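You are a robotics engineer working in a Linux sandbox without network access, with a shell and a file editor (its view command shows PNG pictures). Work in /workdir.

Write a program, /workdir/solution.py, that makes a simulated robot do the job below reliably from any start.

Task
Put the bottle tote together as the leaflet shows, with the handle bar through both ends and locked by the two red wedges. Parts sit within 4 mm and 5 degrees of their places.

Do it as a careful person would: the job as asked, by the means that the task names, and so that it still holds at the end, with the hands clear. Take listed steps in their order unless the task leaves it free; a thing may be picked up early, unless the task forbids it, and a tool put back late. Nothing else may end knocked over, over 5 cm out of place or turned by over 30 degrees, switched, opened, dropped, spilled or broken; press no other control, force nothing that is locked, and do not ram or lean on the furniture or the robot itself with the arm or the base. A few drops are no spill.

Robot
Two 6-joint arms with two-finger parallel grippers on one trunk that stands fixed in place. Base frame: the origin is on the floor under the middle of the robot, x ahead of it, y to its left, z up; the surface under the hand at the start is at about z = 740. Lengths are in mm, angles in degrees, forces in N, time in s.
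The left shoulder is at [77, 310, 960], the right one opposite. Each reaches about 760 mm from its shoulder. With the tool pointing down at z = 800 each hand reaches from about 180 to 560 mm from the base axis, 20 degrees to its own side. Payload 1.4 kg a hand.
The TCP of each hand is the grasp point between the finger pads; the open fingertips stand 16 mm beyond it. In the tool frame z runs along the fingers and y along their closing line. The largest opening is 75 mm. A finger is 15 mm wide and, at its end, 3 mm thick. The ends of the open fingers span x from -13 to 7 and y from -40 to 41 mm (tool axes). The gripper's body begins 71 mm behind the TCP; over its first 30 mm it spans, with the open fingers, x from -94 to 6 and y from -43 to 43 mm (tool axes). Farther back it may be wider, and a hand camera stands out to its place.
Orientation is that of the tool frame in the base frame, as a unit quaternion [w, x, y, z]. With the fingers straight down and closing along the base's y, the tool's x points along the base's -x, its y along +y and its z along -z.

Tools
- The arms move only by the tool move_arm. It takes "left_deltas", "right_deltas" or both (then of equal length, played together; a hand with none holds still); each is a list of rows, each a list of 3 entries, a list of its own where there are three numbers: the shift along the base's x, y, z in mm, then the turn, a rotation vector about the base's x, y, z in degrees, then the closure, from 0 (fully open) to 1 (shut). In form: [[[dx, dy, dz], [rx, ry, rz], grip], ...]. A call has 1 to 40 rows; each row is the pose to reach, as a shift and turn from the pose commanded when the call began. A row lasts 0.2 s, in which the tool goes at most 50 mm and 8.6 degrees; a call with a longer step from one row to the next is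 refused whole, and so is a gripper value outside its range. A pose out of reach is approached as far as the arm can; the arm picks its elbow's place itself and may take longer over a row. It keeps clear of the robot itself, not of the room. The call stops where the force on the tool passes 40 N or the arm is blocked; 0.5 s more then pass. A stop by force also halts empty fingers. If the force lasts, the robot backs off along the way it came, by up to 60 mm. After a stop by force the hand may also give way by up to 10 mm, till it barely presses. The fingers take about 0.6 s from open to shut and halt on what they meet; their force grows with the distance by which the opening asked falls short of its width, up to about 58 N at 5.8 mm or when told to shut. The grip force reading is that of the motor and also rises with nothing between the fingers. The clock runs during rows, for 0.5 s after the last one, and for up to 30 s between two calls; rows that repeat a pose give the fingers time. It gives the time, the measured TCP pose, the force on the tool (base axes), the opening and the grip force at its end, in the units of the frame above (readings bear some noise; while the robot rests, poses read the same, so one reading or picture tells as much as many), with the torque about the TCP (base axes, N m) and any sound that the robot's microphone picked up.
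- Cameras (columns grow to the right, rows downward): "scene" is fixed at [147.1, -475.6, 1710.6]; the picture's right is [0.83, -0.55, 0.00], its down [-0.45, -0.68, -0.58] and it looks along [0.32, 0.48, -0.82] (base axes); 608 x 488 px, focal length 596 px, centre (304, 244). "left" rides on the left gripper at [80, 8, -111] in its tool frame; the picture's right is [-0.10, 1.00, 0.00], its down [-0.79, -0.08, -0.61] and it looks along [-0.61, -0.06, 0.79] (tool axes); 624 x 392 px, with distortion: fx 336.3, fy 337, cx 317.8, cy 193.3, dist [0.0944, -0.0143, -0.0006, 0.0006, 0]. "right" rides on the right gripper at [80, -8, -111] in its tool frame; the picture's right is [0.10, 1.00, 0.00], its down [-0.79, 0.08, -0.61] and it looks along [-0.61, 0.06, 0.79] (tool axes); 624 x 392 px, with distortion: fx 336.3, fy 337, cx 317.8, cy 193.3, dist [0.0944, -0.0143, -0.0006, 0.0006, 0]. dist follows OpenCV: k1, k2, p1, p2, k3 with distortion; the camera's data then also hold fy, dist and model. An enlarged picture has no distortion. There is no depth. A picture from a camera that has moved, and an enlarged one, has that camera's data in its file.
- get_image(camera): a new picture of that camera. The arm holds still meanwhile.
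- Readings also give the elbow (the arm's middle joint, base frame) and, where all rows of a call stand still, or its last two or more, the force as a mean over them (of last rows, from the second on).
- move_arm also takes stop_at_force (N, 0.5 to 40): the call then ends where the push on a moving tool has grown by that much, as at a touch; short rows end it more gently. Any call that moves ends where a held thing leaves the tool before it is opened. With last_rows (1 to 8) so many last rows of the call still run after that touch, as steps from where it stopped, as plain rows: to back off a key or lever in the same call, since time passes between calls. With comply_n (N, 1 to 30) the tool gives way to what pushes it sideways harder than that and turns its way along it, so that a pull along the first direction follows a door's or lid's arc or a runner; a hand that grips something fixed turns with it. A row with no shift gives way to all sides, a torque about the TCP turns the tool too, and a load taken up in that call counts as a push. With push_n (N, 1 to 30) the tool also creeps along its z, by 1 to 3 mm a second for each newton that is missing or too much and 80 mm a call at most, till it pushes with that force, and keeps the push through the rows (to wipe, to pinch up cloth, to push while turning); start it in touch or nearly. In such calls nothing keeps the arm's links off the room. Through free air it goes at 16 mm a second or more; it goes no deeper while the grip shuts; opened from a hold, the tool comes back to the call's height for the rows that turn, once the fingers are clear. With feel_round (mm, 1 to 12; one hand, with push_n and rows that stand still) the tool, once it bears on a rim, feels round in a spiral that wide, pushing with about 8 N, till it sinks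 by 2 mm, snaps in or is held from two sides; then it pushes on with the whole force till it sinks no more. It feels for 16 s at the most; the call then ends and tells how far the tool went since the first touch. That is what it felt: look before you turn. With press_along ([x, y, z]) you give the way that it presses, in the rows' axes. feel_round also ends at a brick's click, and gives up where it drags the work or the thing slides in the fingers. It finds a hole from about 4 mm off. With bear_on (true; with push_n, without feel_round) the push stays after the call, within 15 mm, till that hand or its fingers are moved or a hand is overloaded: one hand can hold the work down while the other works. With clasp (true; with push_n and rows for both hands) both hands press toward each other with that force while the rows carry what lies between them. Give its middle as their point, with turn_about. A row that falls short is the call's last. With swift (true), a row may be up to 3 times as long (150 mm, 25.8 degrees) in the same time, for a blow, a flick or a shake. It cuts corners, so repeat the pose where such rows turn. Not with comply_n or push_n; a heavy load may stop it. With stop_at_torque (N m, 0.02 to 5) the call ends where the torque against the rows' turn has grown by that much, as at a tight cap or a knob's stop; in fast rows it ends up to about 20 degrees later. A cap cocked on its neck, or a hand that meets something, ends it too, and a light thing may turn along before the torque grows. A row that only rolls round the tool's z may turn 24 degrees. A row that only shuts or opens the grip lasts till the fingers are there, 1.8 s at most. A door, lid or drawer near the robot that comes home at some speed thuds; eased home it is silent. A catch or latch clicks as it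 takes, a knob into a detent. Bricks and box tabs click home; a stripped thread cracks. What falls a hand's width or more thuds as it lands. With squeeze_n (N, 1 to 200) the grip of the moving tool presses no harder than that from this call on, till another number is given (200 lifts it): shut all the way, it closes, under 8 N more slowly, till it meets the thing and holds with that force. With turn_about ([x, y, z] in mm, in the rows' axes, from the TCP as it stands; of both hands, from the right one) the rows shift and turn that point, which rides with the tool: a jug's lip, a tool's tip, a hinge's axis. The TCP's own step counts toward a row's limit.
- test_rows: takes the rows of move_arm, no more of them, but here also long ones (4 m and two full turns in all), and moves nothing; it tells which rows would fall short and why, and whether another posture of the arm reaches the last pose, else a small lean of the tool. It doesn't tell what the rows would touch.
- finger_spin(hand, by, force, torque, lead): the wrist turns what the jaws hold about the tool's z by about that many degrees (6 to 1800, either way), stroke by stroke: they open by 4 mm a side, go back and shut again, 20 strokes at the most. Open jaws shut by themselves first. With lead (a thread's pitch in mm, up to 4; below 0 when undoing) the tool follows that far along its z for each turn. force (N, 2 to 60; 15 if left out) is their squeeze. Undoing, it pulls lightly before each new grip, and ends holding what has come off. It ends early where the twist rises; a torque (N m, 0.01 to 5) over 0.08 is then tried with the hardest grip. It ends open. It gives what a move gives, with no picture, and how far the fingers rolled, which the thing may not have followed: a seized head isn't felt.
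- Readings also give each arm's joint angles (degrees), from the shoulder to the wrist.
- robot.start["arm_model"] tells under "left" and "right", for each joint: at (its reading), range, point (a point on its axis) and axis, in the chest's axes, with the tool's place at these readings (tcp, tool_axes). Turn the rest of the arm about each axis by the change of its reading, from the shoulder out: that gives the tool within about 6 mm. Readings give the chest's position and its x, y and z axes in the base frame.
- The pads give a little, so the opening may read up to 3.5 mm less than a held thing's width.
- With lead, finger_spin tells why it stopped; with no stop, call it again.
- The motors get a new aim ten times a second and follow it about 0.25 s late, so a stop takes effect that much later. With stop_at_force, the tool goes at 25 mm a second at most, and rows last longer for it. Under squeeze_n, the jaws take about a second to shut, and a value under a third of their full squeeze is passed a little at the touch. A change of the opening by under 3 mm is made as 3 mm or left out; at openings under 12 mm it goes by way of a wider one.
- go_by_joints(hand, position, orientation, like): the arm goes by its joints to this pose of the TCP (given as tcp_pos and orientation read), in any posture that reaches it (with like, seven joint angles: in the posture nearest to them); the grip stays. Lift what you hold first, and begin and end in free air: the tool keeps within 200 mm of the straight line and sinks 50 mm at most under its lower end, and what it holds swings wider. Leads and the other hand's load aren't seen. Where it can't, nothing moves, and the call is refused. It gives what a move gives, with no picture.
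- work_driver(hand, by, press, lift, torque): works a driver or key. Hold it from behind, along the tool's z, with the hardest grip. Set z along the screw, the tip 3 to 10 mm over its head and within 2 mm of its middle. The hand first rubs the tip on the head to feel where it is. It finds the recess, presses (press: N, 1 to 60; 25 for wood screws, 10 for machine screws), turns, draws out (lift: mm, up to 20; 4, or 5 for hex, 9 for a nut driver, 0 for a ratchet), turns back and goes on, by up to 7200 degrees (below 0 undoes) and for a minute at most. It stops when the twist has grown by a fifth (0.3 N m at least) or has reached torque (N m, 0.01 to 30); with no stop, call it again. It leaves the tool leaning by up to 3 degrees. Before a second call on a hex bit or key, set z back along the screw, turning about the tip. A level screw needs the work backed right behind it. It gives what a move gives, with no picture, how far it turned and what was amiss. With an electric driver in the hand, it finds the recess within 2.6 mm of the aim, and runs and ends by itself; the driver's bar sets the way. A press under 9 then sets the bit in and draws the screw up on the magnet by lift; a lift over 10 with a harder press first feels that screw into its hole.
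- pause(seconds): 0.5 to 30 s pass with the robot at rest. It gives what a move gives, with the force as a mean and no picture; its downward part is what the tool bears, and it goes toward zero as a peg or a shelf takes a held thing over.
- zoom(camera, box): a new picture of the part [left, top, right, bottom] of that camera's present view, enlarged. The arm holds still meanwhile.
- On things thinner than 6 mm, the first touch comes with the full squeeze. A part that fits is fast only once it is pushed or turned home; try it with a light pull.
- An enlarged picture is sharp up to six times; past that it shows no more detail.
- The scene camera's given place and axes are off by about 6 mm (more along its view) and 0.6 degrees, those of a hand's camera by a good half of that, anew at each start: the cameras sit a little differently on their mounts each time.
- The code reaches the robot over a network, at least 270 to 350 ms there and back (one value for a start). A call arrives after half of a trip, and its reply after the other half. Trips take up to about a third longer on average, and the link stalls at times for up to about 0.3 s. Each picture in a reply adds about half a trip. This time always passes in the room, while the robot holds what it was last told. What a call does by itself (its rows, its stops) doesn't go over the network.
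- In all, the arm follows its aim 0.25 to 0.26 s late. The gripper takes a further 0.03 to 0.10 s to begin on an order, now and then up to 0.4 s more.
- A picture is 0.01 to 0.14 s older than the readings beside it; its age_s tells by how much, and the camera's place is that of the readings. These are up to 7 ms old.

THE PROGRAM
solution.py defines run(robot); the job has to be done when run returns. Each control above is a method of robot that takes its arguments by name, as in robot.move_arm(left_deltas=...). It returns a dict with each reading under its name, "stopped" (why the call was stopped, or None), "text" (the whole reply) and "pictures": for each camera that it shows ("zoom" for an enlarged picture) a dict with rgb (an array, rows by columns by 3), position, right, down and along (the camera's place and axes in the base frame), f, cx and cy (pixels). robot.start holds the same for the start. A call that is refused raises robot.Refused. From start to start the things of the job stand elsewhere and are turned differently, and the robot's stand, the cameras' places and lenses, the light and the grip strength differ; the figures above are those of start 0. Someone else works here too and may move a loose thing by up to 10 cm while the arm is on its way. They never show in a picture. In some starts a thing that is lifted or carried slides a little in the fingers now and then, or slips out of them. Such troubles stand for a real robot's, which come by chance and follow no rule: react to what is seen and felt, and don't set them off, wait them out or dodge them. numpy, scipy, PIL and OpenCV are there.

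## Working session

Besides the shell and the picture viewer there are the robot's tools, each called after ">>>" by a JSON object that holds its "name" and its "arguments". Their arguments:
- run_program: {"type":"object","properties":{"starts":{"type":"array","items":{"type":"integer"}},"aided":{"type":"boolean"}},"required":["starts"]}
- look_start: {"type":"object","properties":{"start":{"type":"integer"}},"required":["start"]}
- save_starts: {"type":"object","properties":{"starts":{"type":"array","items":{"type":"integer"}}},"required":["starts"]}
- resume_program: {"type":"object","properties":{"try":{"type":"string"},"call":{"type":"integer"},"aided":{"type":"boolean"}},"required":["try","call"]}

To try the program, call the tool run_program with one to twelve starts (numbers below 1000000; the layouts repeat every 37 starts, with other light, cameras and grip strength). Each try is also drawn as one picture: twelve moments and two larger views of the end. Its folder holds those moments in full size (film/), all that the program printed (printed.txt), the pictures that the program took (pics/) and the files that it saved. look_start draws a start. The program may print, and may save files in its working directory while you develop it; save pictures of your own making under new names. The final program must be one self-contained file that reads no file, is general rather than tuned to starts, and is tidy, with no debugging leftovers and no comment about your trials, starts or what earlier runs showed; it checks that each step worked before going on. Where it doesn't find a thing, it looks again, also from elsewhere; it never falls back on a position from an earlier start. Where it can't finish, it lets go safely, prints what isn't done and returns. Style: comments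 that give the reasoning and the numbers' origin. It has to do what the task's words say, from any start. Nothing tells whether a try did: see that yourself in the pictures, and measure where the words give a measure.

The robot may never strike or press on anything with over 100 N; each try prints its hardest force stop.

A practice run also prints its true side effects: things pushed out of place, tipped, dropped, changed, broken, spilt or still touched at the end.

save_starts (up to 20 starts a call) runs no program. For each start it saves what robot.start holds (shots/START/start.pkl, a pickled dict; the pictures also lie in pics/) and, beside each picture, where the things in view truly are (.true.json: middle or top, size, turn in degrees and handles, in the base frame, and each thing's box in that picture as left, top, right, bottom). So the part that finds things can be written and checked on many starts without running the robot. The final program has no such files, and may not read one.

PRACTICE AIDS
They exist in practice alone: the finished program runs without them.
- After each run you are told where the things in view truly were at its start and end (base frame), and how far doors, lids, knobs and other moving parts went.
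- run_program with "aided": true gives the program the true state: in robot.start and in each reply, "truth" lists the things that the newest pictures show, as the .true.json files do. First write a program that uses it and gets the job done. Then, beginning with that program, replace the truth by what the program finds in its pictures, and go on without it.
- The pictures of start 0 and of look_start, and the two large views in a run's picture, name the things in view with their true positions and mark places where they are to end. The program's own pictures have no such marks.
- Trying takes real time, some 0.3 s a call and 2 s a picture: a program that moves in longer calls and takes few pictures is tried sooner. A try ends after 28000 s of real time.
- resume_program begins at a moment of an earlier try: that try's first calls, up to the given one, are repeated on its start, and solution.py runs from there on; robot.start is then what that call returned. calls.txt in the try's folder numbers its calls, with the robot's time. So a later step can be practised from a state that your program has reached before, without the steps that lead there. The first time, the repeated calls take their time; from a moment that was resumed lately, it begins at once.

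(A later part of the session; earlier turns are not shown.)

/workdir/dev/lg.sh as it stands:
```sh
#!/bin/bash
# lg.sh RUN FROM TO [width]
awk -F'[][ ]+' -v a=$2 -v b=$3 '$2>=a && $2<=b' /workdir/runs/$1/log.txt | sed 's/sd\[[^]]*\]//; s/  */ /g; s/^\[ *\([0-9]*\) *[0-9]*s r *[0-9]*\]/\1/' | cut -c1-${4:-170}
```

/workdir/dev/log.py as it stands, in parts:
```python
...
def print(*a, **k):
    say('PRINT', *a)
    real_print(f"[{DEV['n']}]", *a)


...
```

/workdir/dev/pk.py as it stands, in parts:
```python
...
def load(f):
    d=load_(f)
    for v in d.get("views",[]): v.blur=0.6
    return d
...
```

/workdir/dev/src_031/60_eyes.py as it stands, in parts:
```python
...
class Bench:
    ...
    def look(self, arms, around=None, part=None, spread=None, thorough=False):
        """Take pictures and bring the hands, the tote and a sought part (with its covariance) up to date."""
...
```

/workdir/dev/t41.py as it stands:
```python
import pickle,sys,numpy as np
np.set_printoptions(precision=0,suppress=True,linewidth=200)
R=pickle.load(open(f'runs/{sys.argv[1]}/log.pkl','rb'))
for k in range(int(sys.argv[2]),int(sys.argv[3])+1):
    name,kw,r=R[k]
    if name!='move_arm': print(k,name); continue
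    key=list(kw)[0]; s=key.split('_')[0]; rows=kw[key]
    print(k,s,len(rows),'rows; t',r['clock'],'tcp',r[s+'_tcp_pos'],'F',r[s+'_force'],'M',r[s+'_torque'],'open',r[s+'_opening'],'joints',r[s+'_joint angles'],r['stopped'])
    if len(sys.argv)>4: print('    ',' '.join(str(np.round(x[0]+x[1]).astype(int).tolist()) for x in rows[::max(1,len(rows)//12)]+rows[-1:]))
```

View /workdir/runs/031_start167/film.png

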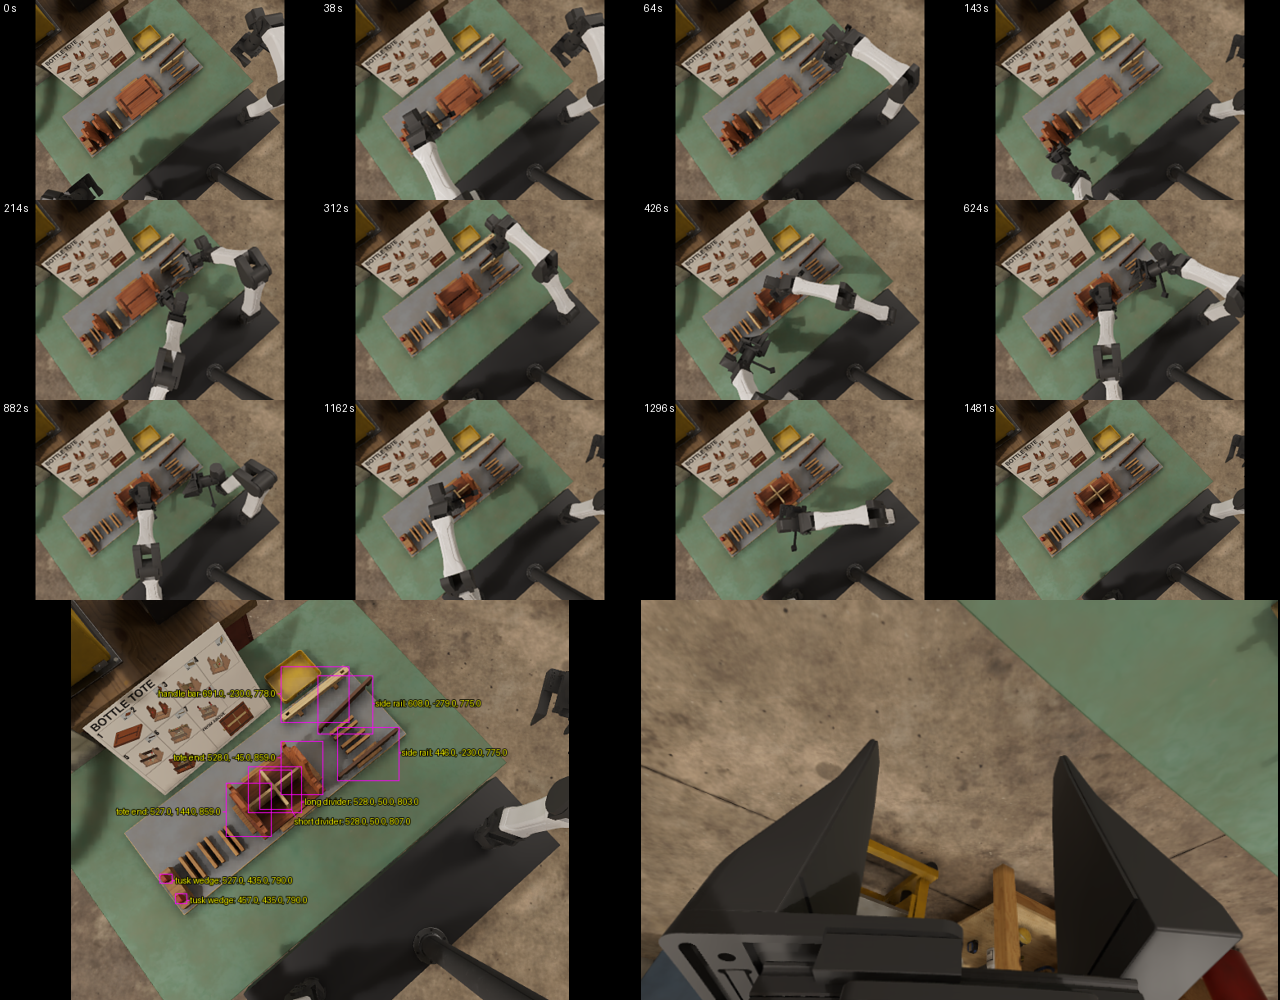

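```bash
cd /workdir && dev/lg.sh 031_start167 278 425 200 | grep -v " look \| post" | awk '!/advance/ || NR%3==0' | head -70
```

```text
282 FOLLOWED long divider [ 3.4 1. 47.7] yaw -90.8 up [2.2 0.2] 
282 left 5.7 astray 2.6 mates [ 3.3 1. 47.8] [2.4 0.2]
283 PRINT the short divider doesn't go in
285 watcher [-296.3 -248.9 219.5]
289 short divider PUT left short divider cost 4.7 act 0.0 at [-18. -0. 54.] z [0.67, -0.0, -0.74] x [-0.7 -0. -0.7] open 24 back 75.0
290 watcher [-297.2 -249.4 161.9]
293 left 85.0 astray 3.6 mates [ 2.8 0.8 47.9] [1.8 0.6]
297 left 68.2 astray 3.5 mates [ 2.8 0.8 47.9] [1.8 0.6]
298 advance [71] -> left 67.9 astray 3.4
302 left 59.0 astray 2.3 mates [ 2.8 0.8 47.9] [1.8 0.6]
303 advance [39] -> left 36.1 astray 2.3
306 left 35.8 astray 2.1 mates [ 2.8 0.8 47.9] [1.8 0.6]
308 advance [36 28] -> left 26.3 astray 1.3
311 left 26.2 astray 1.4 mates [ 2.8 0.8 47.9] [1.8 0.6]
315 left 5.3 astray 0.9 mates [ 2.8 0.8 47.9] [1.8 0.6]
320 left 4.9 astray 0.6 mates [ 2.8 0.8 47.9] [1.8 0.6]
325 left 4.7 astray 0.5 mates [ 2.8 0.8 47.9] [1.8 0.6]
330 left 4.7 astray 0.5 mates [ 2.8 0.8 47.9] [1.8 0.6]
335 left 4.5 astray 0.5 mates [ 2.8 0.8 47.9] [1.8 0.6]
340 left 4.4 astray 0.7 mates [ 2.8 0.8 47.9] [1.8 0.6]
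345 left 4.1 astray 0.7 mates [ 2.8 0.8 47.9] [1.8 0.6]
350 left 3.9 astray 0.7 mates [ 2.8 0.8 47.9] [1.8 0.6]
355 left 4.1 astray 0.7 mates [ 2.8 0.8 47.9] [1.8 0.6]
360 left 3.9 astray 0.6 mates [ 2.8 0.8 47.9] [1.8 0.6]
365 left 3.8 astray 0.8 mates [ 2.8 0.8 47.9] [1.8 0.6]
370 left 3.7 astray 1.0 mates [ 2.8 0.8 47.9] [1.8 0.6]
375 left 3.5 astray 0.7 mates [ 2.8 0.8 47.9] [1.8 0.6]
380 left 3.3 astray 0.7 mates [ 2.8 0.8 47.9] [1.8 0.6]
385 left 3.4 astray 0.7 mates [ 2.8 0.8 47.9] [1.8 0.6]
390 left 3.1 astray 0.7 mates [ 2.8 0.8 47.9] [1.8 0.6]
404 spot long divider True 3 [ 4.3 0.6 47.3] yaw -89.9 up [ 0.4 -0. ] 
404 PRINT there is no grasp that gets the long divider to its place
411 spot long divider True 3 [ 4.3 0.9 46.6] yaw -89.7 up [ 0.7 -0.7] 
411 PRINT there is no grasp that gets the long divider to its place
418 spot long divider True 3 [ 4.3 0.7 46.7] yaw -90.0 up [0.8 0. ] 
418 PRINT there is no grasp that gets the long divider to its place
425 spot long divider True 3 [ 4.1 1.1 47.3] yaw -89.9 up [ 0.5 -0.2] 
425 PRINT there is no grasp that gets the long divider to its place
```

```bash
cd /workdir && python3 dev/mont.py /tmp/m.png 1 1.0 runs/031_start167/L212.jpg runs/031_start167/L380.jpg runs/031_start167/L410.jpg; python3 -c "
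from PIL import Image; print(Image.open('/tmp/m.png').size)"; cat src/45_jobs.py
```

```text
(1872, 1176)
# ---------------------------------------------------------------------------
# The leaflet: where each part goes and by which way it gets there.
# ---------------------------------------------------------------------------

def misplacement(part, T):
    """How far each of the part's corners is from where it would be at T."""
    return apply(part.T, part.solid.corners) - apply(T, part.solid.corners)


class Way:
    """A part's last stretch to its seat, by the distance that is left.

    gates: distances at which a joint begins.  swerve: (distance, step) pairs that take the part aside on the
    way.  stop: the distance at which it is let go."""

    def __init__(self, seat, start, gates, heading=-Z, swerve=((0, np.zeros(6)),), pivot=(0, 0, 0), stop=0, cost=0):
        self.seat, self.start, self.gates, self.heading = seat, start, gates, heading
        self.swerve, self.pivot, self.stop, self.cost = swerve, apply(seat, pivot), stop, cost
        self.bottoms = heading[2] < 0  # only the bar, which goes in sideways, meets no stop

    def at(self, left):
        knots, steps = zip(*self.swerve)
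        step = np.array([np.interp(left, knots, column) for column in np.transpose(steps)])
        return shifted(moved(self.seat, step, self.pivot), -self.heading * left)

    def holds(self, part):
        """Whether the part is in its joints on this way, or just before them."""
        return any(np.abs(misplacement(part, self.at(left))).max() < 25 + part.solid.size[2] / 12
                   for left in np.arange(0, self.gates[0] - 5, 10))

    def stations(self, start, end, spacing):
        """Distances from start to end, both included, that miss no bend of the way."""
        even = np.linspace(start, end, 2 + int(abs(start - end) / spacing))
        knots = [knot for knot, _ in self.swerve if min(start, end) < knot < max(start, end)]
        return sorted([*even, *knots], reverse=bool(start > end))


class Job:
    """One part of the leaflet.  joints: (the mate's solid, a point of the joint, the axes in which it binds)."""

    def __init__(self, name, solid, seat, ways, joints):
        self.name, self.solid, self.joints = name, solid, joints
        # Every part is the same when turned half round about its upright.
        self.seats = [seat, seat @ pose(turn=180 * Z)]
        self.ways = [way for seat in self.seats for way in ways(seat)]
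        self.part, self.failed = None, []  # the part that is in place; the grasps with which a step has failed

    def holds(self, part):
        return any(way.holds(part) for way in self.ways)


def tilt(lean, yaw=0):
    """The step that leans a part towards the robot and turns it about the upright."""
    return np.r_[0, 0, 0, turn_of(pose(turn=-lean * Y) @ pose(turn=yaw * Z))]


def end_job(side):
    # The tenon is 8 mm deep.
    return Job("end", END, pose((0, 94 * side, 10)), lambda seat: [Way(seat, 32, [8])],
               [(FLOOR, (x, 94 * side, 18), (X, Y)) for x in (-55, 55)])


def long_divider_job():
    # Between the ends it has 1 mm to spare, so it comes in askew and is squared just above its groove.  The hand
    # stands upright between the ends; where the arm is too short for that, the divider leans towards the robot
    # by as much as the play allows at the depth where it is let go.
    def way(seat, lean, yaw, **terms):
        askew = tilt(1.5 * lean + 4, yaw)
        return Way(seat, 84, [8], **terms, swerve=[(8, tilt(lean)), (14, tilt(lean + 1)), (22, askew), (34, askew),
                                                   (84, askew - np.r_[100 * X, 0, 0, 0])])

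    def ways(seat):
        return [way(seat, lean, yaw, stop=stop, cost=cost) for yaw in (-40, 40)
                for lean, stop, cost in ((0, 0, 0), (3, 0, 0.5), (6, 1, 2.5), (9, 3, 6), (12, 4, 11))]

    return Job("long divider", LONG, pose((0, 0, 10), ALONG_Y), ways,
               [joint for y in (-88, 88) for joint in ((FLOOR, (0, y, 18), (X,)), (END, (0, y, 50), (Y,)))])


def short_divider_job():
    # Its notch meets the long divider's top edge first, and the long divider's notch 34 mm further down.
    return Job("short divider", SHORT, pose((0, 0, 18)), lambda seat: [Way(seat, 88, [68, 34])],
               [(LONG, (0, 0, 75), (X, Y))])


def rail_job(side):
    # Its notches meet the ends 40 mm above the seat, the ends' notches 20 mm above it.  Where the arm is too
    # short to hold it upright it may lean as much as the 1.5 mm of play allow at the depth where it is let go.
    def ways(seat):
        return [Way(seat, 60, [40, 20], swerve=[(0, tilt(lean))], pivot=(0, 0, 30), stop=stop, cost=cost)
                for lean, stop, cost in ((0, 0, 0), (2.5, 0, 1), (5, 9, 3), (8, 12, 6))]

    return Job("rail", RAIL, pose((68 * side, 0, 58), ALONG_Y), ways,
               [(END, (68 * side, y, 92), (X, Y)) for y in (-94, 94)])


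def bar_job():
    # Its nose meets the first window 228 mm before the seat and the second 40 mm before it.  It is carried
    # 0.7 mm above the sills: higher up it would lift the ends.
    return Job("handle bar", BAR, pose((0, 0, 160), ALONG_Y),
               lambda seat: [Way(seat, 245, [226, 38], side * Y, [(0, tilt(lean) + np.r_[0.7 * Z, 0, 0, 0])],
                                 pivot=(0, 0, 11), cost=lean) for side in (1, -1) for lean in (0, 2)],
               [(END, (0, y, 171), (X, Y)) for y in (-94, 94)])


def wedge_job(side):
    # It keeps 4 mm off the end till its tongue is below the end's top.
    return Job("wedge", WEDGE, pose((0, 106.75 * side, 152)),
               lambda seat: [Way(seat, 62, [30], swerve=[(36, np.zeros(6)), (42, np.r_[4 * side * Y, 0, 0, 0])])],
               [(BAR, (0, 106.75 * side, 182), (X, Y))])


def leaflet():
    """The steps in the leaflet's order; of a pair, the one that is harder to get at comes first."""
    return [end_job(-1), end_job(1), long_divider_job(), short_divider_job(), rail_job(1), rail_job(-1),
            bar_job(), wedge_job(-1), wedge_job(1)]
```

View /tmp/m.png

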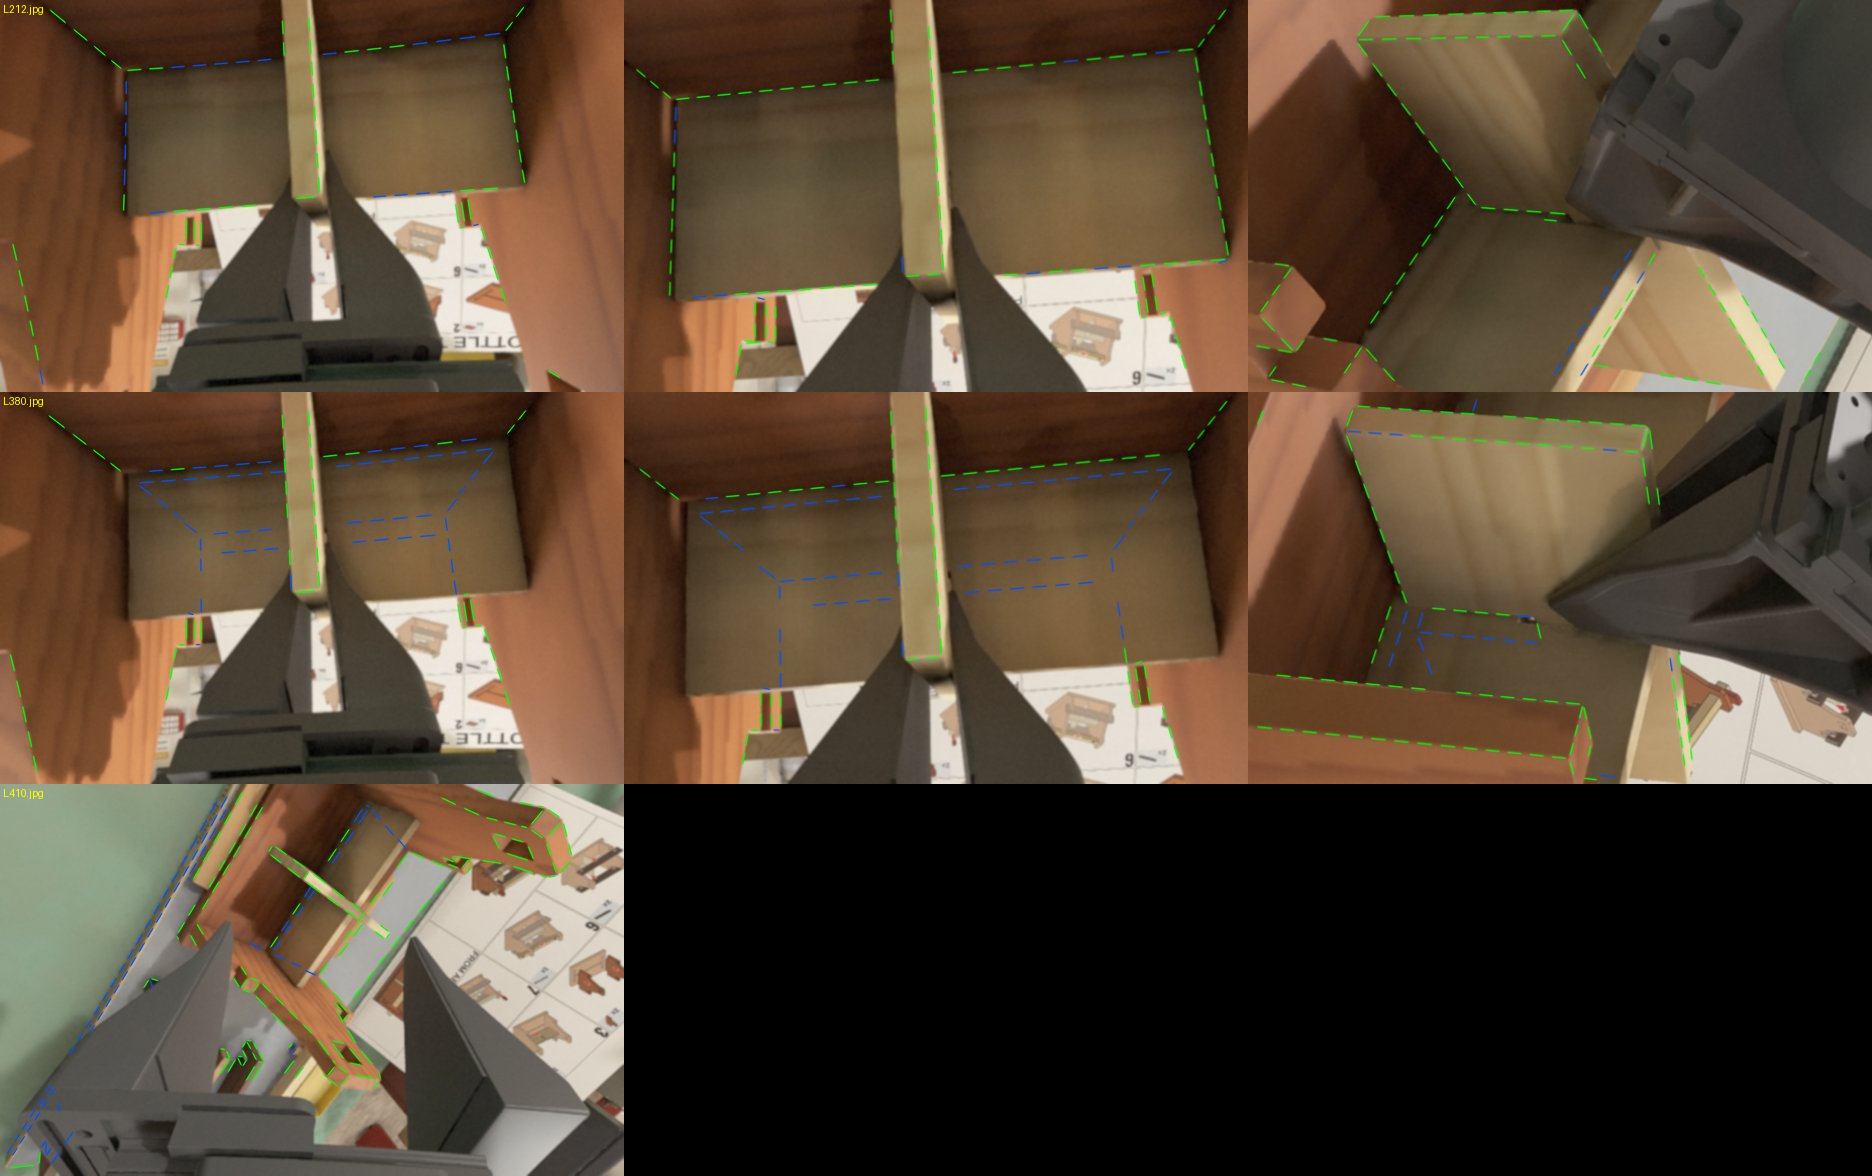

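```bash
cd /workdir && grep -a -c look runs/031_start167/log.txt; grep -a "^\[ *\(186\|196\|203\|207\|212\|227\|252\|282\|289\|403\|404\) " runs/031_start167/log.txt | cut -c1-330; python3 dev/t41.py 031_start167 186 215 | grep left | cut -c1-150
```

```text
109
[186   533s r 1162]    look l:208/0.91 r:96/0.96 | short divider 86/0.98 w0.87 [ 0.9  1.2 89.7] yaw 0.2 up [0.  0.1] sd[0.39, 0.19, 0.3, 0.18, 0.2, 0.17] 
[186   533s r 1162]      left 37.8 astray 1.6 mates [ 1.  -0.2 47.9] [ 0.1 -0.1]
[196   547s r 1185]    look l:207/0.90 r:98/0.98 | short divider 83/0.97 w0.85 [-0.   0.9 85.7] yaw 0.1 up [ 0.5 -0.2] sd[0.39, 0.2, 0.32, 0.18, 0.22, 0.17] 
[196   547s r 1185]      left 34.2 astray 1.0 mates [ 0.7  0.3 47.9] [-0. -0.]
[203   557s r 1200]    look l:200/0.83 r:81/0.83 | short divider 85/0.99 w0.82 [-0.7 -0.8 77.8] yaw -0.3 up [0.3 0. ] sd[0.4, 0.2, 0.33, 0.18, 0.23, 0.18] 
[203   557s r 1200]      left 26.1 astray 1.4 mates [ 0.6  0.2 47.9] [-0.6 -0. ]
[207   562s r 1213]    look l:165/0.83 r:80/0.87 | short divider 78/0.97 w0.79 [ 1.7 -0.4 61.1] yaw -0.1 up [-0.7  0.1] sd[0.36, 0.21, 0.35, 0.19, 0.25, 0.19] 
[207   562s r 1213]      left 9.8 astray 1.2 mates [ 0.9  0.6 48.2] [0.2 0. ]
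[212   567s r 1228]    look l:151/0.82 r:85/0.90 | short divider 80/0.99 w0.80 [ 1.5  0.8 60.7] yaw 0.1 up [-0.7 -0.1] sd[0.37, 0.21, 0.34, 0.19, 0.24, 0.19] 
[212   567s r 1228]      left 9.4 astray 0.9 mates [ 1.   0.  48.1] [0.6 0. ]
[227   586s r 1282]    look l:143/0.79 r:80/0.87 | short divider 77/0.97 w0.77 [ 1.5  0.9 59.6] yaw 0.1 up [-0.6 -0.6] sd[0.37, 0.21, 0.35, 0.19, 0.25, 0.19] 
[227   586s r 1282]      left 8.3 astray 1.4 mates [ 1.   0.  48.1] [1.1 0. ]
[252   617s r 1359]    look l:147/0.82 r:95/0.94 | short divider 81/0.96 w0.80 [ 0.7  1.1 57.8] yaw 0.3 up [-0.  -0.4] sd[0.39, 0.21, 0.35, 0.19, 0.24, 0.18] 
[252   617s r 1359]      left 5.9 astray 1.6 mates [ 1.1  0.  48.1] [1.5 0. ]
[282   655s r 1456]    FOLLOWED long divider [ 3.4  1.  47.7] yaw -90.8 up [2.2 0.2] 
[282   655s r 1457]    look l:142/0.87 r:84/0.91 | short divider 77/0.97 w0.76 [ 2.2  0.3 56.9] yaw -0.1 up [ 0.7 -0.4] sd[0.42, 0.23, 0.38, 0.2, 0.27, 0.2] 
[282   655s r 1457]      left 5.7 astray 2.6 mates [ 3.3  1.  47.8] [2.4 0.2]
[289   668s r 1595]    look l:87/0.53 r:230/0.72 s:72/0.76 | short divider 47/0.72 w0.27 [ -0.4   0.2 133.7] yaw -0.2 up [ 1.8 -0.7] sd[0.37, 0.23, 0.32, 0.39, 0.33, 0.19] 
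[289   668s r 1596] short divider PUT left short divider cost 4.7 act 0.0  at [-18.  -0.  54.] z [0.67, -0.0, -0.74] x [-0.7 -0.  -0.7] open 24 back 75.0
[403  1056s r 3078]    look r:148/0.60
[404  1056s r 3083] spot long divider True 3 [ 4.3  0.6 47.3] yaw -89.9 up [ 0.4 -0. ] 
[404  1056s r 3086] PRINT there is no grasp that gets the long divider to its place
187 left 2 rows; t 536.2 tcp [511.6, 53.0, 860.1] F [-0.5, 0.0, -1.2] M [0.0, 0.01, -0.02] open 7.3 joints [33.8, 36.8, 0.0, 89.2, 19.6, 112.8, 27.4] 
188 left 7 rows; t 538.4 tcp [513.8, 51.4, 856.7] F [-0.5, 0.0, 0.7] M [0.07, -0.01, -0.01] open 7.3 joints [33.7, 37.1, 0.0, 89.8, 17.6, 112.6, 26.9]
189 left 3 rows; t 539.8 tcp [511.3, 52.9, 860.1] F [-0.1, -0.2, -1.1] M [0.0, -0.02, -0.01] open 7.3 joints [33.7, 37.0, 0.0, 88.7, 20.3, 112.5, 27.5
190 left 7 rows; t 542.1 tcp [514.3, 51.7, 856.9] F [-0.2, -0.1, 1.5] M [0.02, 0.02, 0.04] open 7.3 joints [33.7, 37.0, 0.0, 90.0, 17.4, 112.6, 26.9] 
191 left 3 rows; t 543.5 tcp [510.7, 53.1, 858.8] F [0.1, -0.2, -1.0] M [-0.01, 0.01, 0.0] open 7.3 joints [33.7, 36.9, 0.0, 89.2, 19.7, 112.3, 27.0] 
192 left 7 rows; t 545.8 tcp [513.5, 52.0, 856.7] F [-1.1, 0.5, 1.9] M [-0.01, 0.01, 0.0] open 7.3 joints [33.8, 37.0, 0.0, 90.1, 17.5, 112.9, 27.3] N
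193 left 3 rows; t 547.2 tcp [510.0, 52.9, 858.1] F [0.5, -0.9, -0.1] M [-0.01, -0.01, -0.05] open 7.3 joints [33.8, 37.0, 0.0, 89.1, 19.8, 112.5, 27.
197 left 3 rows; t 550.9 tcp [510.6, 52.6, 860.2] F [0.2, 0.8, -0.6] M [0.04, 0.01, 0.01] open 7.3 joints [33.8, 36.7, 0.0, 89.1, 19.8, 112.5, 27.4] N
198 left 7 rows; t 553.1 tcp [512.6, 51.1, 856.9] F [0.4, -0.3, 1.0] M [0.01, -0.02, -0.03] open 7.3 joints [33.9, 36.9, 0.0, 90.2, 17.5, 112.9, 27.3]
199 left 3 rows; t 554.5 tcp [510.7, 52.9, 860.0] F [0.9, 0.0, -0.5] M [-0.04, 0.02, 0.02] open 7.3 joints [33.8, 36.8, 0.0, 89.2, 19.6, 112.7, 27.1] 
200 left 7 rows; t 556.8 tcp [510.0, 52.4, 849.9] F [0.4, -0.4, 0.4] M [0.0, 0.0, -0.02] open 7.3 joints [33.8, 37.5, 0.0, 90.6, 17.5, 112.2, 27.1] No
204 left 8 rows; t 561.5 tcp [511.8, 52.7, 832.6] F [-2.8, -0.2, 5.3] M [0.03, 0.13, 0.04] open 7.3 joints [33.8, 39.0, 0.0, 92.6, 13.1, 112.9, 27.2] 
208 left 3 rows; t 565.4 tcp [511.9, 53.2, 836.3] F [1.2, -0.4, -1.2] M [0.02, 0.01, 0.02] open 7.3 joints [33.8, 39.0, 0.0, 91.4, 15.1, 112.8, 27.2] 
209 left 6 rows; t 567.4 tcp [512.0, 53.8, 831.9] F [-5.2, 1.2, 7.9] M [0.02, 0.18, 0.1] open 7.3 joints [33.7, 39.1, 0.0, 92.6, 13.1, 113.0, 27.2] No
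213 left 3 rows; t 571.5 tcp [511.9, 53.7, 836.7] F [0.0, 0.1, -1.5] M [0.0, -0.02, 0.01] open 7.3 joints [33.7, 39.1, 0.0, 91.0, 15.6, 112.7, 27.3] N
214 left 6 rows; t 573.6 tcp [512.4, 53.6, 831.5] F [-4.6, 0.9, 9.0] M [0.06, 0.2, 0.06] open 7.3 joints [33.8, 39.5, 0.0, 92.0, 13.8, 113.2, 27.2] No
```

```bash
cd /workdir && sed -n 1,171p dev/log.py
```

```text
# ======================= development logging =======================
import pickle, time, traceback, os
np.set_printoptions(precision=1, suppress=True, linewidth=200)
DEV = dict(n=0, clock=0, truth=[], replies=[], looks=0, draw=True, t0=time.time(), assembly=None)
import builtins
real_print = builtins.print
DEV['file'] = None
TRUE_NAMES = {END: "tote end", LONG: "long divider", SHORT: "short divider", RAIL: "side rail", BAR: "handle bar", WEDGE: "tusk wedge"}


def say(*a):
    real_print(f"[{DEV['n']:3d} {DEV['clock']:5.0f}s r{time.time() - DEV['t0']:5.0f}]", *a, flush=True, file=DEV['file'])


def print(*a, **k):
    say('PRINT', *a)
    real_print(f"[{DEV['n']}]", *a)


class Recorder:
    def __init__(self, robot):
        self.robot, self.start, self.Refused = robot, robot.start, robot.Refused
        self.note("start", {}, robot.start)

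    def note(self, name, kw, r):
        DEV['clock'] = r.get('clock', DEV['clock'])
        if r.get('truth'):
            DEV['truth'] = r['truth']
        slim = dict(r)
        slim['pictures'] = {k: dict(p, rgb=cv2.imencode('.png', p['rgb'])[1] if name == 'start' else None) for k, p in (r.get('pictures') or {}).items()}
        DEV['replies'].append((name, kw, slim))

    def __getattr__(self, name):
        def call(**kw):
            r = getattr(self.robot, name)(**kw)
            DEV['n'] += 1
            if len(DEV['replies']) > LIMIT:
                raise RuntimeError('call limit')
            self.note(name, kw, r)
            if r.get('stopped') or 'out of reach' in r['text'] or r.get('sound') or 'sound' in r['text']:
                say('  !!', r.get('stopped'), r['text'][:400].replace('\n', ' | '))
            return r
        return call


def overlay(fit, view):
    im = np.clip(255 * (view.rgb / 255) ** .7, 0, 255).astype(np.uint8)
    for m, t in zip(fit.marks, fit.trust):
        if m.view is view:
            for p, s, w in zip(m.pixel, m.span, t):
                a, b = (view.raw(p - s * .35) - .5) * 16, (view.raw(p + s * .35) - .5) * 16
                cv2.line(im, tuple(int(v) for v in a), tuple(int(v) for v in b), (0, 255, 0) if w > .3 else (0, 80, 255), 1, cv2.LINE_AA, 4)
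    return im


def save_fit(fit, name):
    if DEV['draw'] and fit.views:
        ims = [overlay(fit, v) for v in fit.views]
        ims = [cv2.resize(i, (int(i.shape[1] * 392 / i.shape[0]), 392)) if i.shape[0] != 392 else i for i in ims]
        cols = min(len(ims), 3)
        M = np.zeros((392 * ((len(ims) + cols - 1) // cols), 624 * cols, 3), np.uint8)
        for k, i in enumerate(ims):
            M[392 * (k // cols):392 * (k // cols + 1), 624 * (k % cols):624 * (k % cols) + min(i.shape[1], 624)] = i[:, :624]
        cv2.imwrite(name, M[..., ::-1], [cv2.IMWRITE_JPEG_QUALITY, 85])


def truth_of(part, a):
    things = DEV['truth']['things'] if isinstance(DEV['truth'], dict) else DEV['truth']
    if not things or part.solid not in TRUE_NAMES:
        return ''
    origin = inv(a.trunk.T)[:3, 3]
    origin = np.r_[min((475, 525), key=lambda v: abs(v - origin[0])), np.round(origin[1] / 50) * 50, 755]
    cands = [t for t in things if t['name'] == TRUE_NAMES[part.solid]]
    if not cands:
        return ''
    t = min(cands, key=lambda t: np.linalg.norm(np.array(t['centre']) - origin - part.centre))
    yaw = np.degrees(np.arctan2(part.T[1, 0], part.T[0, 0]))
    return f"ERR {part.centre - (np.array(t['centre']) - origin)} yaw {(yaw - t['yaw'] + 90) % 180 - 90:.1f} truetilt {t['tilt']}"


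def brief(T, c):
    return f"{c} yaw {np.degrees(np.arctan2(T[1, 0], T[0, 0])):.1f} up {np.degrees(T[:2, 2])}"


def wrap(cls, name, before=None, after=None):
    orig = getattr(cls, name)

    def f(self, *a, **k):
        if before:
            before(self, *a, **k)
        r = orig(self, *a, **k)
        if after:
            after(self, r, *a, **k)
        return r
    setattr(cls, name, f)


def after_look(self, fit, arms, around=None, part=None, spread=None, thorough=False):
    save_fit(fit, f"L{DEV['n']:03d}.jpg")
    text = ' '.join(f"{c.name[0]}:{fit.support(camera=c)[0]}/{fit.support(camera=c)[1]:.2f}" for c in dict.fromkeys(v.camera for v in fit.views))
    if part:
        n, share = fit.support([part])
        text += f" | {part.name} {n}/{share:.2f} w{fit.weakest(part)[1]:.2f} {brief(part.T, part.centre)} sd{np.sqrt(np.diag(fit.doubt_of(part))).round(2).tolist()} {truth_of(part, self)}"
    say('   look', text)


def after_plan(self, p, job, parts, holder=None):
    if not p:
        return
    g = p[0] if len(p) == 1 else p[1]
    a = g.action
    say(job.name, 'TAKE' if not holder else 'PUT' if len(p) == 1 else 'PASS', g.arm.side, a and a.part.name, 'cost %.1f act %.1f' % (g.cost, a.cost if a else 0), 'NOTCH' * g.inside,
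        'at', g.grasp[:3, 3].round(), 'z', g.grasp[:3, 2].round(2).tolist(), 'x', g.grasp[:3, 0].round(1), 'open', round(g.opening), 'back', g.back)


def after_survey(self, r):
    say('stand', inv(self.trunk.T)[:3, 3], 'floor', brief(self.floor.T, self.floor.T[:3, 3]))
    for arm in self.arms:
        say(arm.side, 'errors', arm.errors, 'tint', arm.camera.tint.round(2).tolist())
    for part in self.parts:
        say('  ', part.name, brief(part.T, part.centre), truth_of(part, self))


def after_measure(self, r, *a, **k):
    say(f"     left {self.left:.1f} astray {self.astray:.1f} mates", *(f"{m.centre} {np.degrees(m.T[:2, 2])}" for m in self.mates or [self.assembly.floor]))


wrap(Bench, 'look', after=after_look)
wrap(Bench, 'survey', after=after_survey)
wrap(Bench, 'spot', after=lambda self, r, part, views, *a: say('spot', part.name, r, len(views), brief(part.T, part.centre), truth_of(part, self)))
wrap(Bench, 'post_watcher', after=lambda self, r, *a, **k: say('   watcher', r and r[0].camera.T[:3, 3]))
wrap(Assembly, 'plan', after=after_plan)
wrap(Assembly, "take_up", after=lambda self, r, g: say("   lifted", g.action.part.name, "bottom %.1f" % bottom(g.action.part.solid, g.action.part.T)))
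wrap(Assembly, 'go_to', before=lambda self, g: g.width or say('DRAG', g.arm.side, g.action.part.name, g.action.path[-1][:3, 3] - g.action.path[0][:3, 3], 'z', (g.action.path[0] @ g.grasp)[:3, 2].round(2).tolist(), 'cost %.1f' % g.cost))
wrap(Assembly, 'shut', after=lambda self, r, grip, *a: say('   gripped', round(grip.arm.opening, 1), 'of', round(grip.width, 1), 'lag', grip.arm.lag))
wrap(Insertion, 'measure', after=after_measure)
wrap(Insertion, 'advance', after=lambda self, r, *to, **k: say(f'     advance {np.round(to, 1)} -> left {self.left:.1f} astray {self.astray:.1f}'))
wrap(Insertion, 'circle', after=lambda self, r, g: say(f'     advance circle -> left {self.left:.1f} astray {self.astray:.1f}'))
wrap(Bench, 'follow', after=lambda self, r, part, *a: r and say('   FOLLOWED', part.name, brief(part.T, part.centre), truth_of(part, self)))
wrap(Arm, 'distrust', after=lambda self, r, f: f and say('   distrust', self.side, f))
wrap(Assembly, '__init__', after=lambda self, r, *a: DEV.update(assembly=self))


def snapshot(a, *args):
    name = lambda p: p and p.name
    side = lambda f: f and f.side
    pickle.dump(dict(n=DEV['n'], start=DEV['start'], trunk=a.trunk.T, pivot=a.trunk.pivot, scene=a.scene.local, tint=a.scene.tint, floor=a.floor.T,
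                     parts={p.name: (p.local, side(p.parent)) for p in a.parts}, lost=[p.name for p in a.parts if p.lost], jobs=[name(j.part) for j in a.jobs],
                     arms=[({k: v for k, v in vars(arm).items() if isinstance(v, (np.ndarray, float, int, bool, np.bool_))}, arm.camera.tint, name(arm.load)) for arm in a.arms]),
                open(f"state_{DEV['n']:03d}.pkl", 'wb'))


def restore(a, state):
    named = {p.name: p for p in a.parts}
    a.trunk.pivot, a.scene.local, a.scene.tint, a.floor.T = state['pivot'], state['scene'], state['tint'], state['floor']
    for arm, (fields, tint, load) in zip(a.arms, state['arms']):
        vars(arm).update({k: v for k, v in fields.items() if k in vars(arm)}, lag=np.zeros(6))
        arm.camera.tint, arm.load = tint, named.get(load)
    a.stand_at(state['trunk'])
    for name, (local, side) in state['parts'].items():
        named[name].local, named[name].parent = local, next((arm for arm in a.arms if arm.side == side), None)
    for n in named:
        named[n].lost = n in state['lost']
    for job, n in zip(a.jobs, state['jobs']):
        job.part = named.get(n)


wrap(Assembly, 'plan', before=snapshot)
real_run = run
```

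```bash
cd /workdir && python3 - <<'E'
import pickle,re,numpy as np
np.set_printoptions(precision=1,suppress=True,linewidth=200)
R=pickle.load(open('runs/031_start167/log.pkl','rb'))
for l in open('runs/031_start167/log.txt'):
    m=re.match(r'\[ *(\d+).*look.*short divider.*w[\d.]+ \[([^\]]*)\] yaw \S+ up \[([^\]]*)\]',l)
    if m and 165<int(m[1])<330:
        k=int(m[1]); r=R[k][2]; 
        j=max(j for j in range(k+1) if R[j][0]=='move_arm' and 'left_deltas' in R[j][1]); r=R[j][2]
        c=np.array(m[2].split(),float)
        print(k,np.array(r['left_tcp_pos'])-c-(525,50,755),c,'up',m[3],'F',r['left_force'],r['left_torque'],'pitch',round(r['left_joint angles'][1]+r['left_joint angles'][3]+r['left_joint angles'][4]-90,1))
E
```

```text
167 [-24.3   0.9  15.9] [-17.4 189.9  67.5] up 0.1 0.  F [0.1, 1.2, -0.7] [0.0, 0.02, 0.03] pitch 51.3
173 [-15.6   1.7  17.2] [ -6.4   0.7 141.4] up -0.2 -0.1 F [0.1, 0.0, -0.4] [-0.03, 0.02, -0.03] pitch 55.2
177 [-14.6   3.1  17.1] [ -0.3  -1.6 123.6] up  0. -0. F [0.1, -1.0, 0.3] [-0.02, 0.02, 0.01] pitch 55.3
182 [-14.2   3.3  17.1] [  0.4  -0.2 113.1] up 0.1 0.1 F [-0.7, 0.7, 0.0] [0.03, -0.01, -0.02] pitch 55.5
186 [-14.5   2.8  17.1] [ 0.9  1.2 89.7] up 0.  0.1 F [-0.5, -0.4, -0.2] [0.02, 0.01, -0.01] pitch 55.4
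196 [-15.    2.   17.4] [-0.   0.9 85.7] up  0.5 -0.2 F [0.5, -0.9, -0.1] [-0.01, -0.01, -0.05] pitch 55.9
203 [-14.3   3.2  17.1] [-0.7 -0.8 77.8] up 0.3 0.  F [0.4, -0.4, 0.4] [0.0, 0.0, -0.02] pitch 55.6
207 [-14.9   3.1  16.5] [ 1.7 -0.4 61.1] up -0.7  0.1 F [-2.8, -0.2, 5.3] [0.03, 0.13, 0.04] pitch 54.7
212 [-14.5   3.   16.2] [ 1.5  0.8 60.7] up -0.7 -0.1 F [-5.2, 1.2, 7.9] [0.02, 0.18, 0.1] pitch 54.8
217 [-14.1   2.8  16.2] [ 1.5  0.8 60.3] up -0.4 -0.4 F [-4.6, 0.9, 9.0] [0.06, 0.2, 0.06] pitch 55.3
222 [-14.2   2.3  16.4] [ 1.7  1.1 60. ] up -0.2 -0.1 F [-4.7, 1.1, 8.3] [0.01, 0.15, 0.05] pitch 55.4
227 [-14.4   2.2  16. ] [ 1.5  0.9 59.6] up -0.6 -0.6 F [-5.0, 2.0, 8.1] [-0.05, 0.18, 0.06] pitch 55.2
232 [-14.2   2.7  16.7] [ 1.8  1.1 59.1] up -0.  -0.4 F [-3.6, 1.1, 7.4] [0.02, 0.15, 0.12] pitch 55.5
237 [-13.2   2.7  16.5] [ 0.7  1.1 58.6] up -0.1 -0.3 F [-5.2, 0.6, 8.2] [0.04, 0.15, 0.13] pitch 55.1
242 [-13.2   2.5  16.4] [ 0.6  0.7 58.4] up -0.1 -0.4 F [-5.0, 1.3, 8.2] [0.0, 0.17, 0.07] pitch 55.2
247 [-13.2   2.4  16.8] [ 0.9  1.3 57.9] up  0.  -0.4 F [-5.8, 1.9, 9.3] [-0.07, 0.23, 0.21] pitch 55.2
252 [-13.1   2.2  16.8] [ 0.7  1.1 57.8] up -0.  -0.4 F [-5.0, 1.2, 7.6] [-0.02, 0.22, 0.17] pitch 55.0
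257 [-13.5   1.8  16.3] [ 0.3  0.9 57.8] up -0.6 -0.4 F [-3.6, 2.5, 7.3] [-0.03, 0.17, 0.16] pitch 54.8
262 [-13.3   2.1  16.2] [ 0.8  0.8 57.4] up  0.  -0.3 F [-6.1, 2.5, 6.5] [-0.13, 0.12, 0.13] pitch 55.2
267 [-13.1   2.3  16.6] [ 0.8  1.3 57.3] up  0.  -0.3 F [-5.9, 0.6, 9.1] [-0.06, 0.18, 0.19] pitch 55.0
272 [-13.3   2.4  16.7] [ 0.9  1.3 57.1] up  0.1 -0.3 F [-4.2, 0.4, 7.8] [-0.02, 0.17, 0.2] pitch 55.1
277 [-13.2   2.4  16.7] [ 0.7  1.3 57. ] up -0.4 -0.2 F [-2.4, -1.5, 5.8] [0.21, 0.17, 0.18] pitch 54.7
282 [-14.1   1.5  17.1] [ 2.2  0.3 56.9] up  0.7 -0.4 F [-5.9, 2.4, 9.4] [-0.13, 0.22, 0.09] pitch 55.8
289 [-14.1   1.7  18.4] [ -0.4   0.2 133.7] up  1.8 -0.7 F [0.2, -0.9, -1.0] [0.03, 0.02, -0.01] pitch 56.9
293 [-15.5   1.2  16.9] [  1.    0.7 135.2] up  1.6 -0.7 F [0.2, -0.9, -1.0] [0.03, 0.02, -0.01] pitch 56.9
297 [-15.1   1.6  17.6] [  0.7   1.6 119.2] up  0.9 -0.5 F [0.7, -0.8, -0.3] [-0.01, 0.06, -0.04] pitch 55.8
302 [-15.2   2.5  17.3] [  1.6   1.9 110.6] up  0.3 -0.3 F [-0.6, -0.5, -1.1] [-0.03, 0.01, 0.0] pitch 55.4
306 [-15.4   2.   17.5] [ 1.7  1.7 87.4] up  0.4 -0.2 F [-0.9, 0.3, -0.3] [-0.02, 0.03, -0.01] pitch 55.4
311 [-15.3   2.3  17.3] [ 2.4  1.8 78. ] up  0.2 -0.  F [0.1, -0.3, -1.3] [0.03, 0.04, 0.0] pitch 55.3
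315 [-15.4   1.9  16.9] [ 3.1  1.5 57. ] up  0.3 -0.2 F [-2.1, 0.7, 5.7] [0.02, 0.12, 0.09] pitch 55.5
320 [-15.2   2.   16.7] [ 3.1  1.3 56.9] up  0.1 -0.2 F [-3.5, 1.0, 4.7] [-0.02, 0.15, 0.14] pitch 55.3
325 [-15.2   2.2  16.6] [ 3.1  1.3 56.7] up -0.  -0.2 F [-3.8, 1.0, 4.9] [0.0, 0.15, 0.09] pitch 55.3
```

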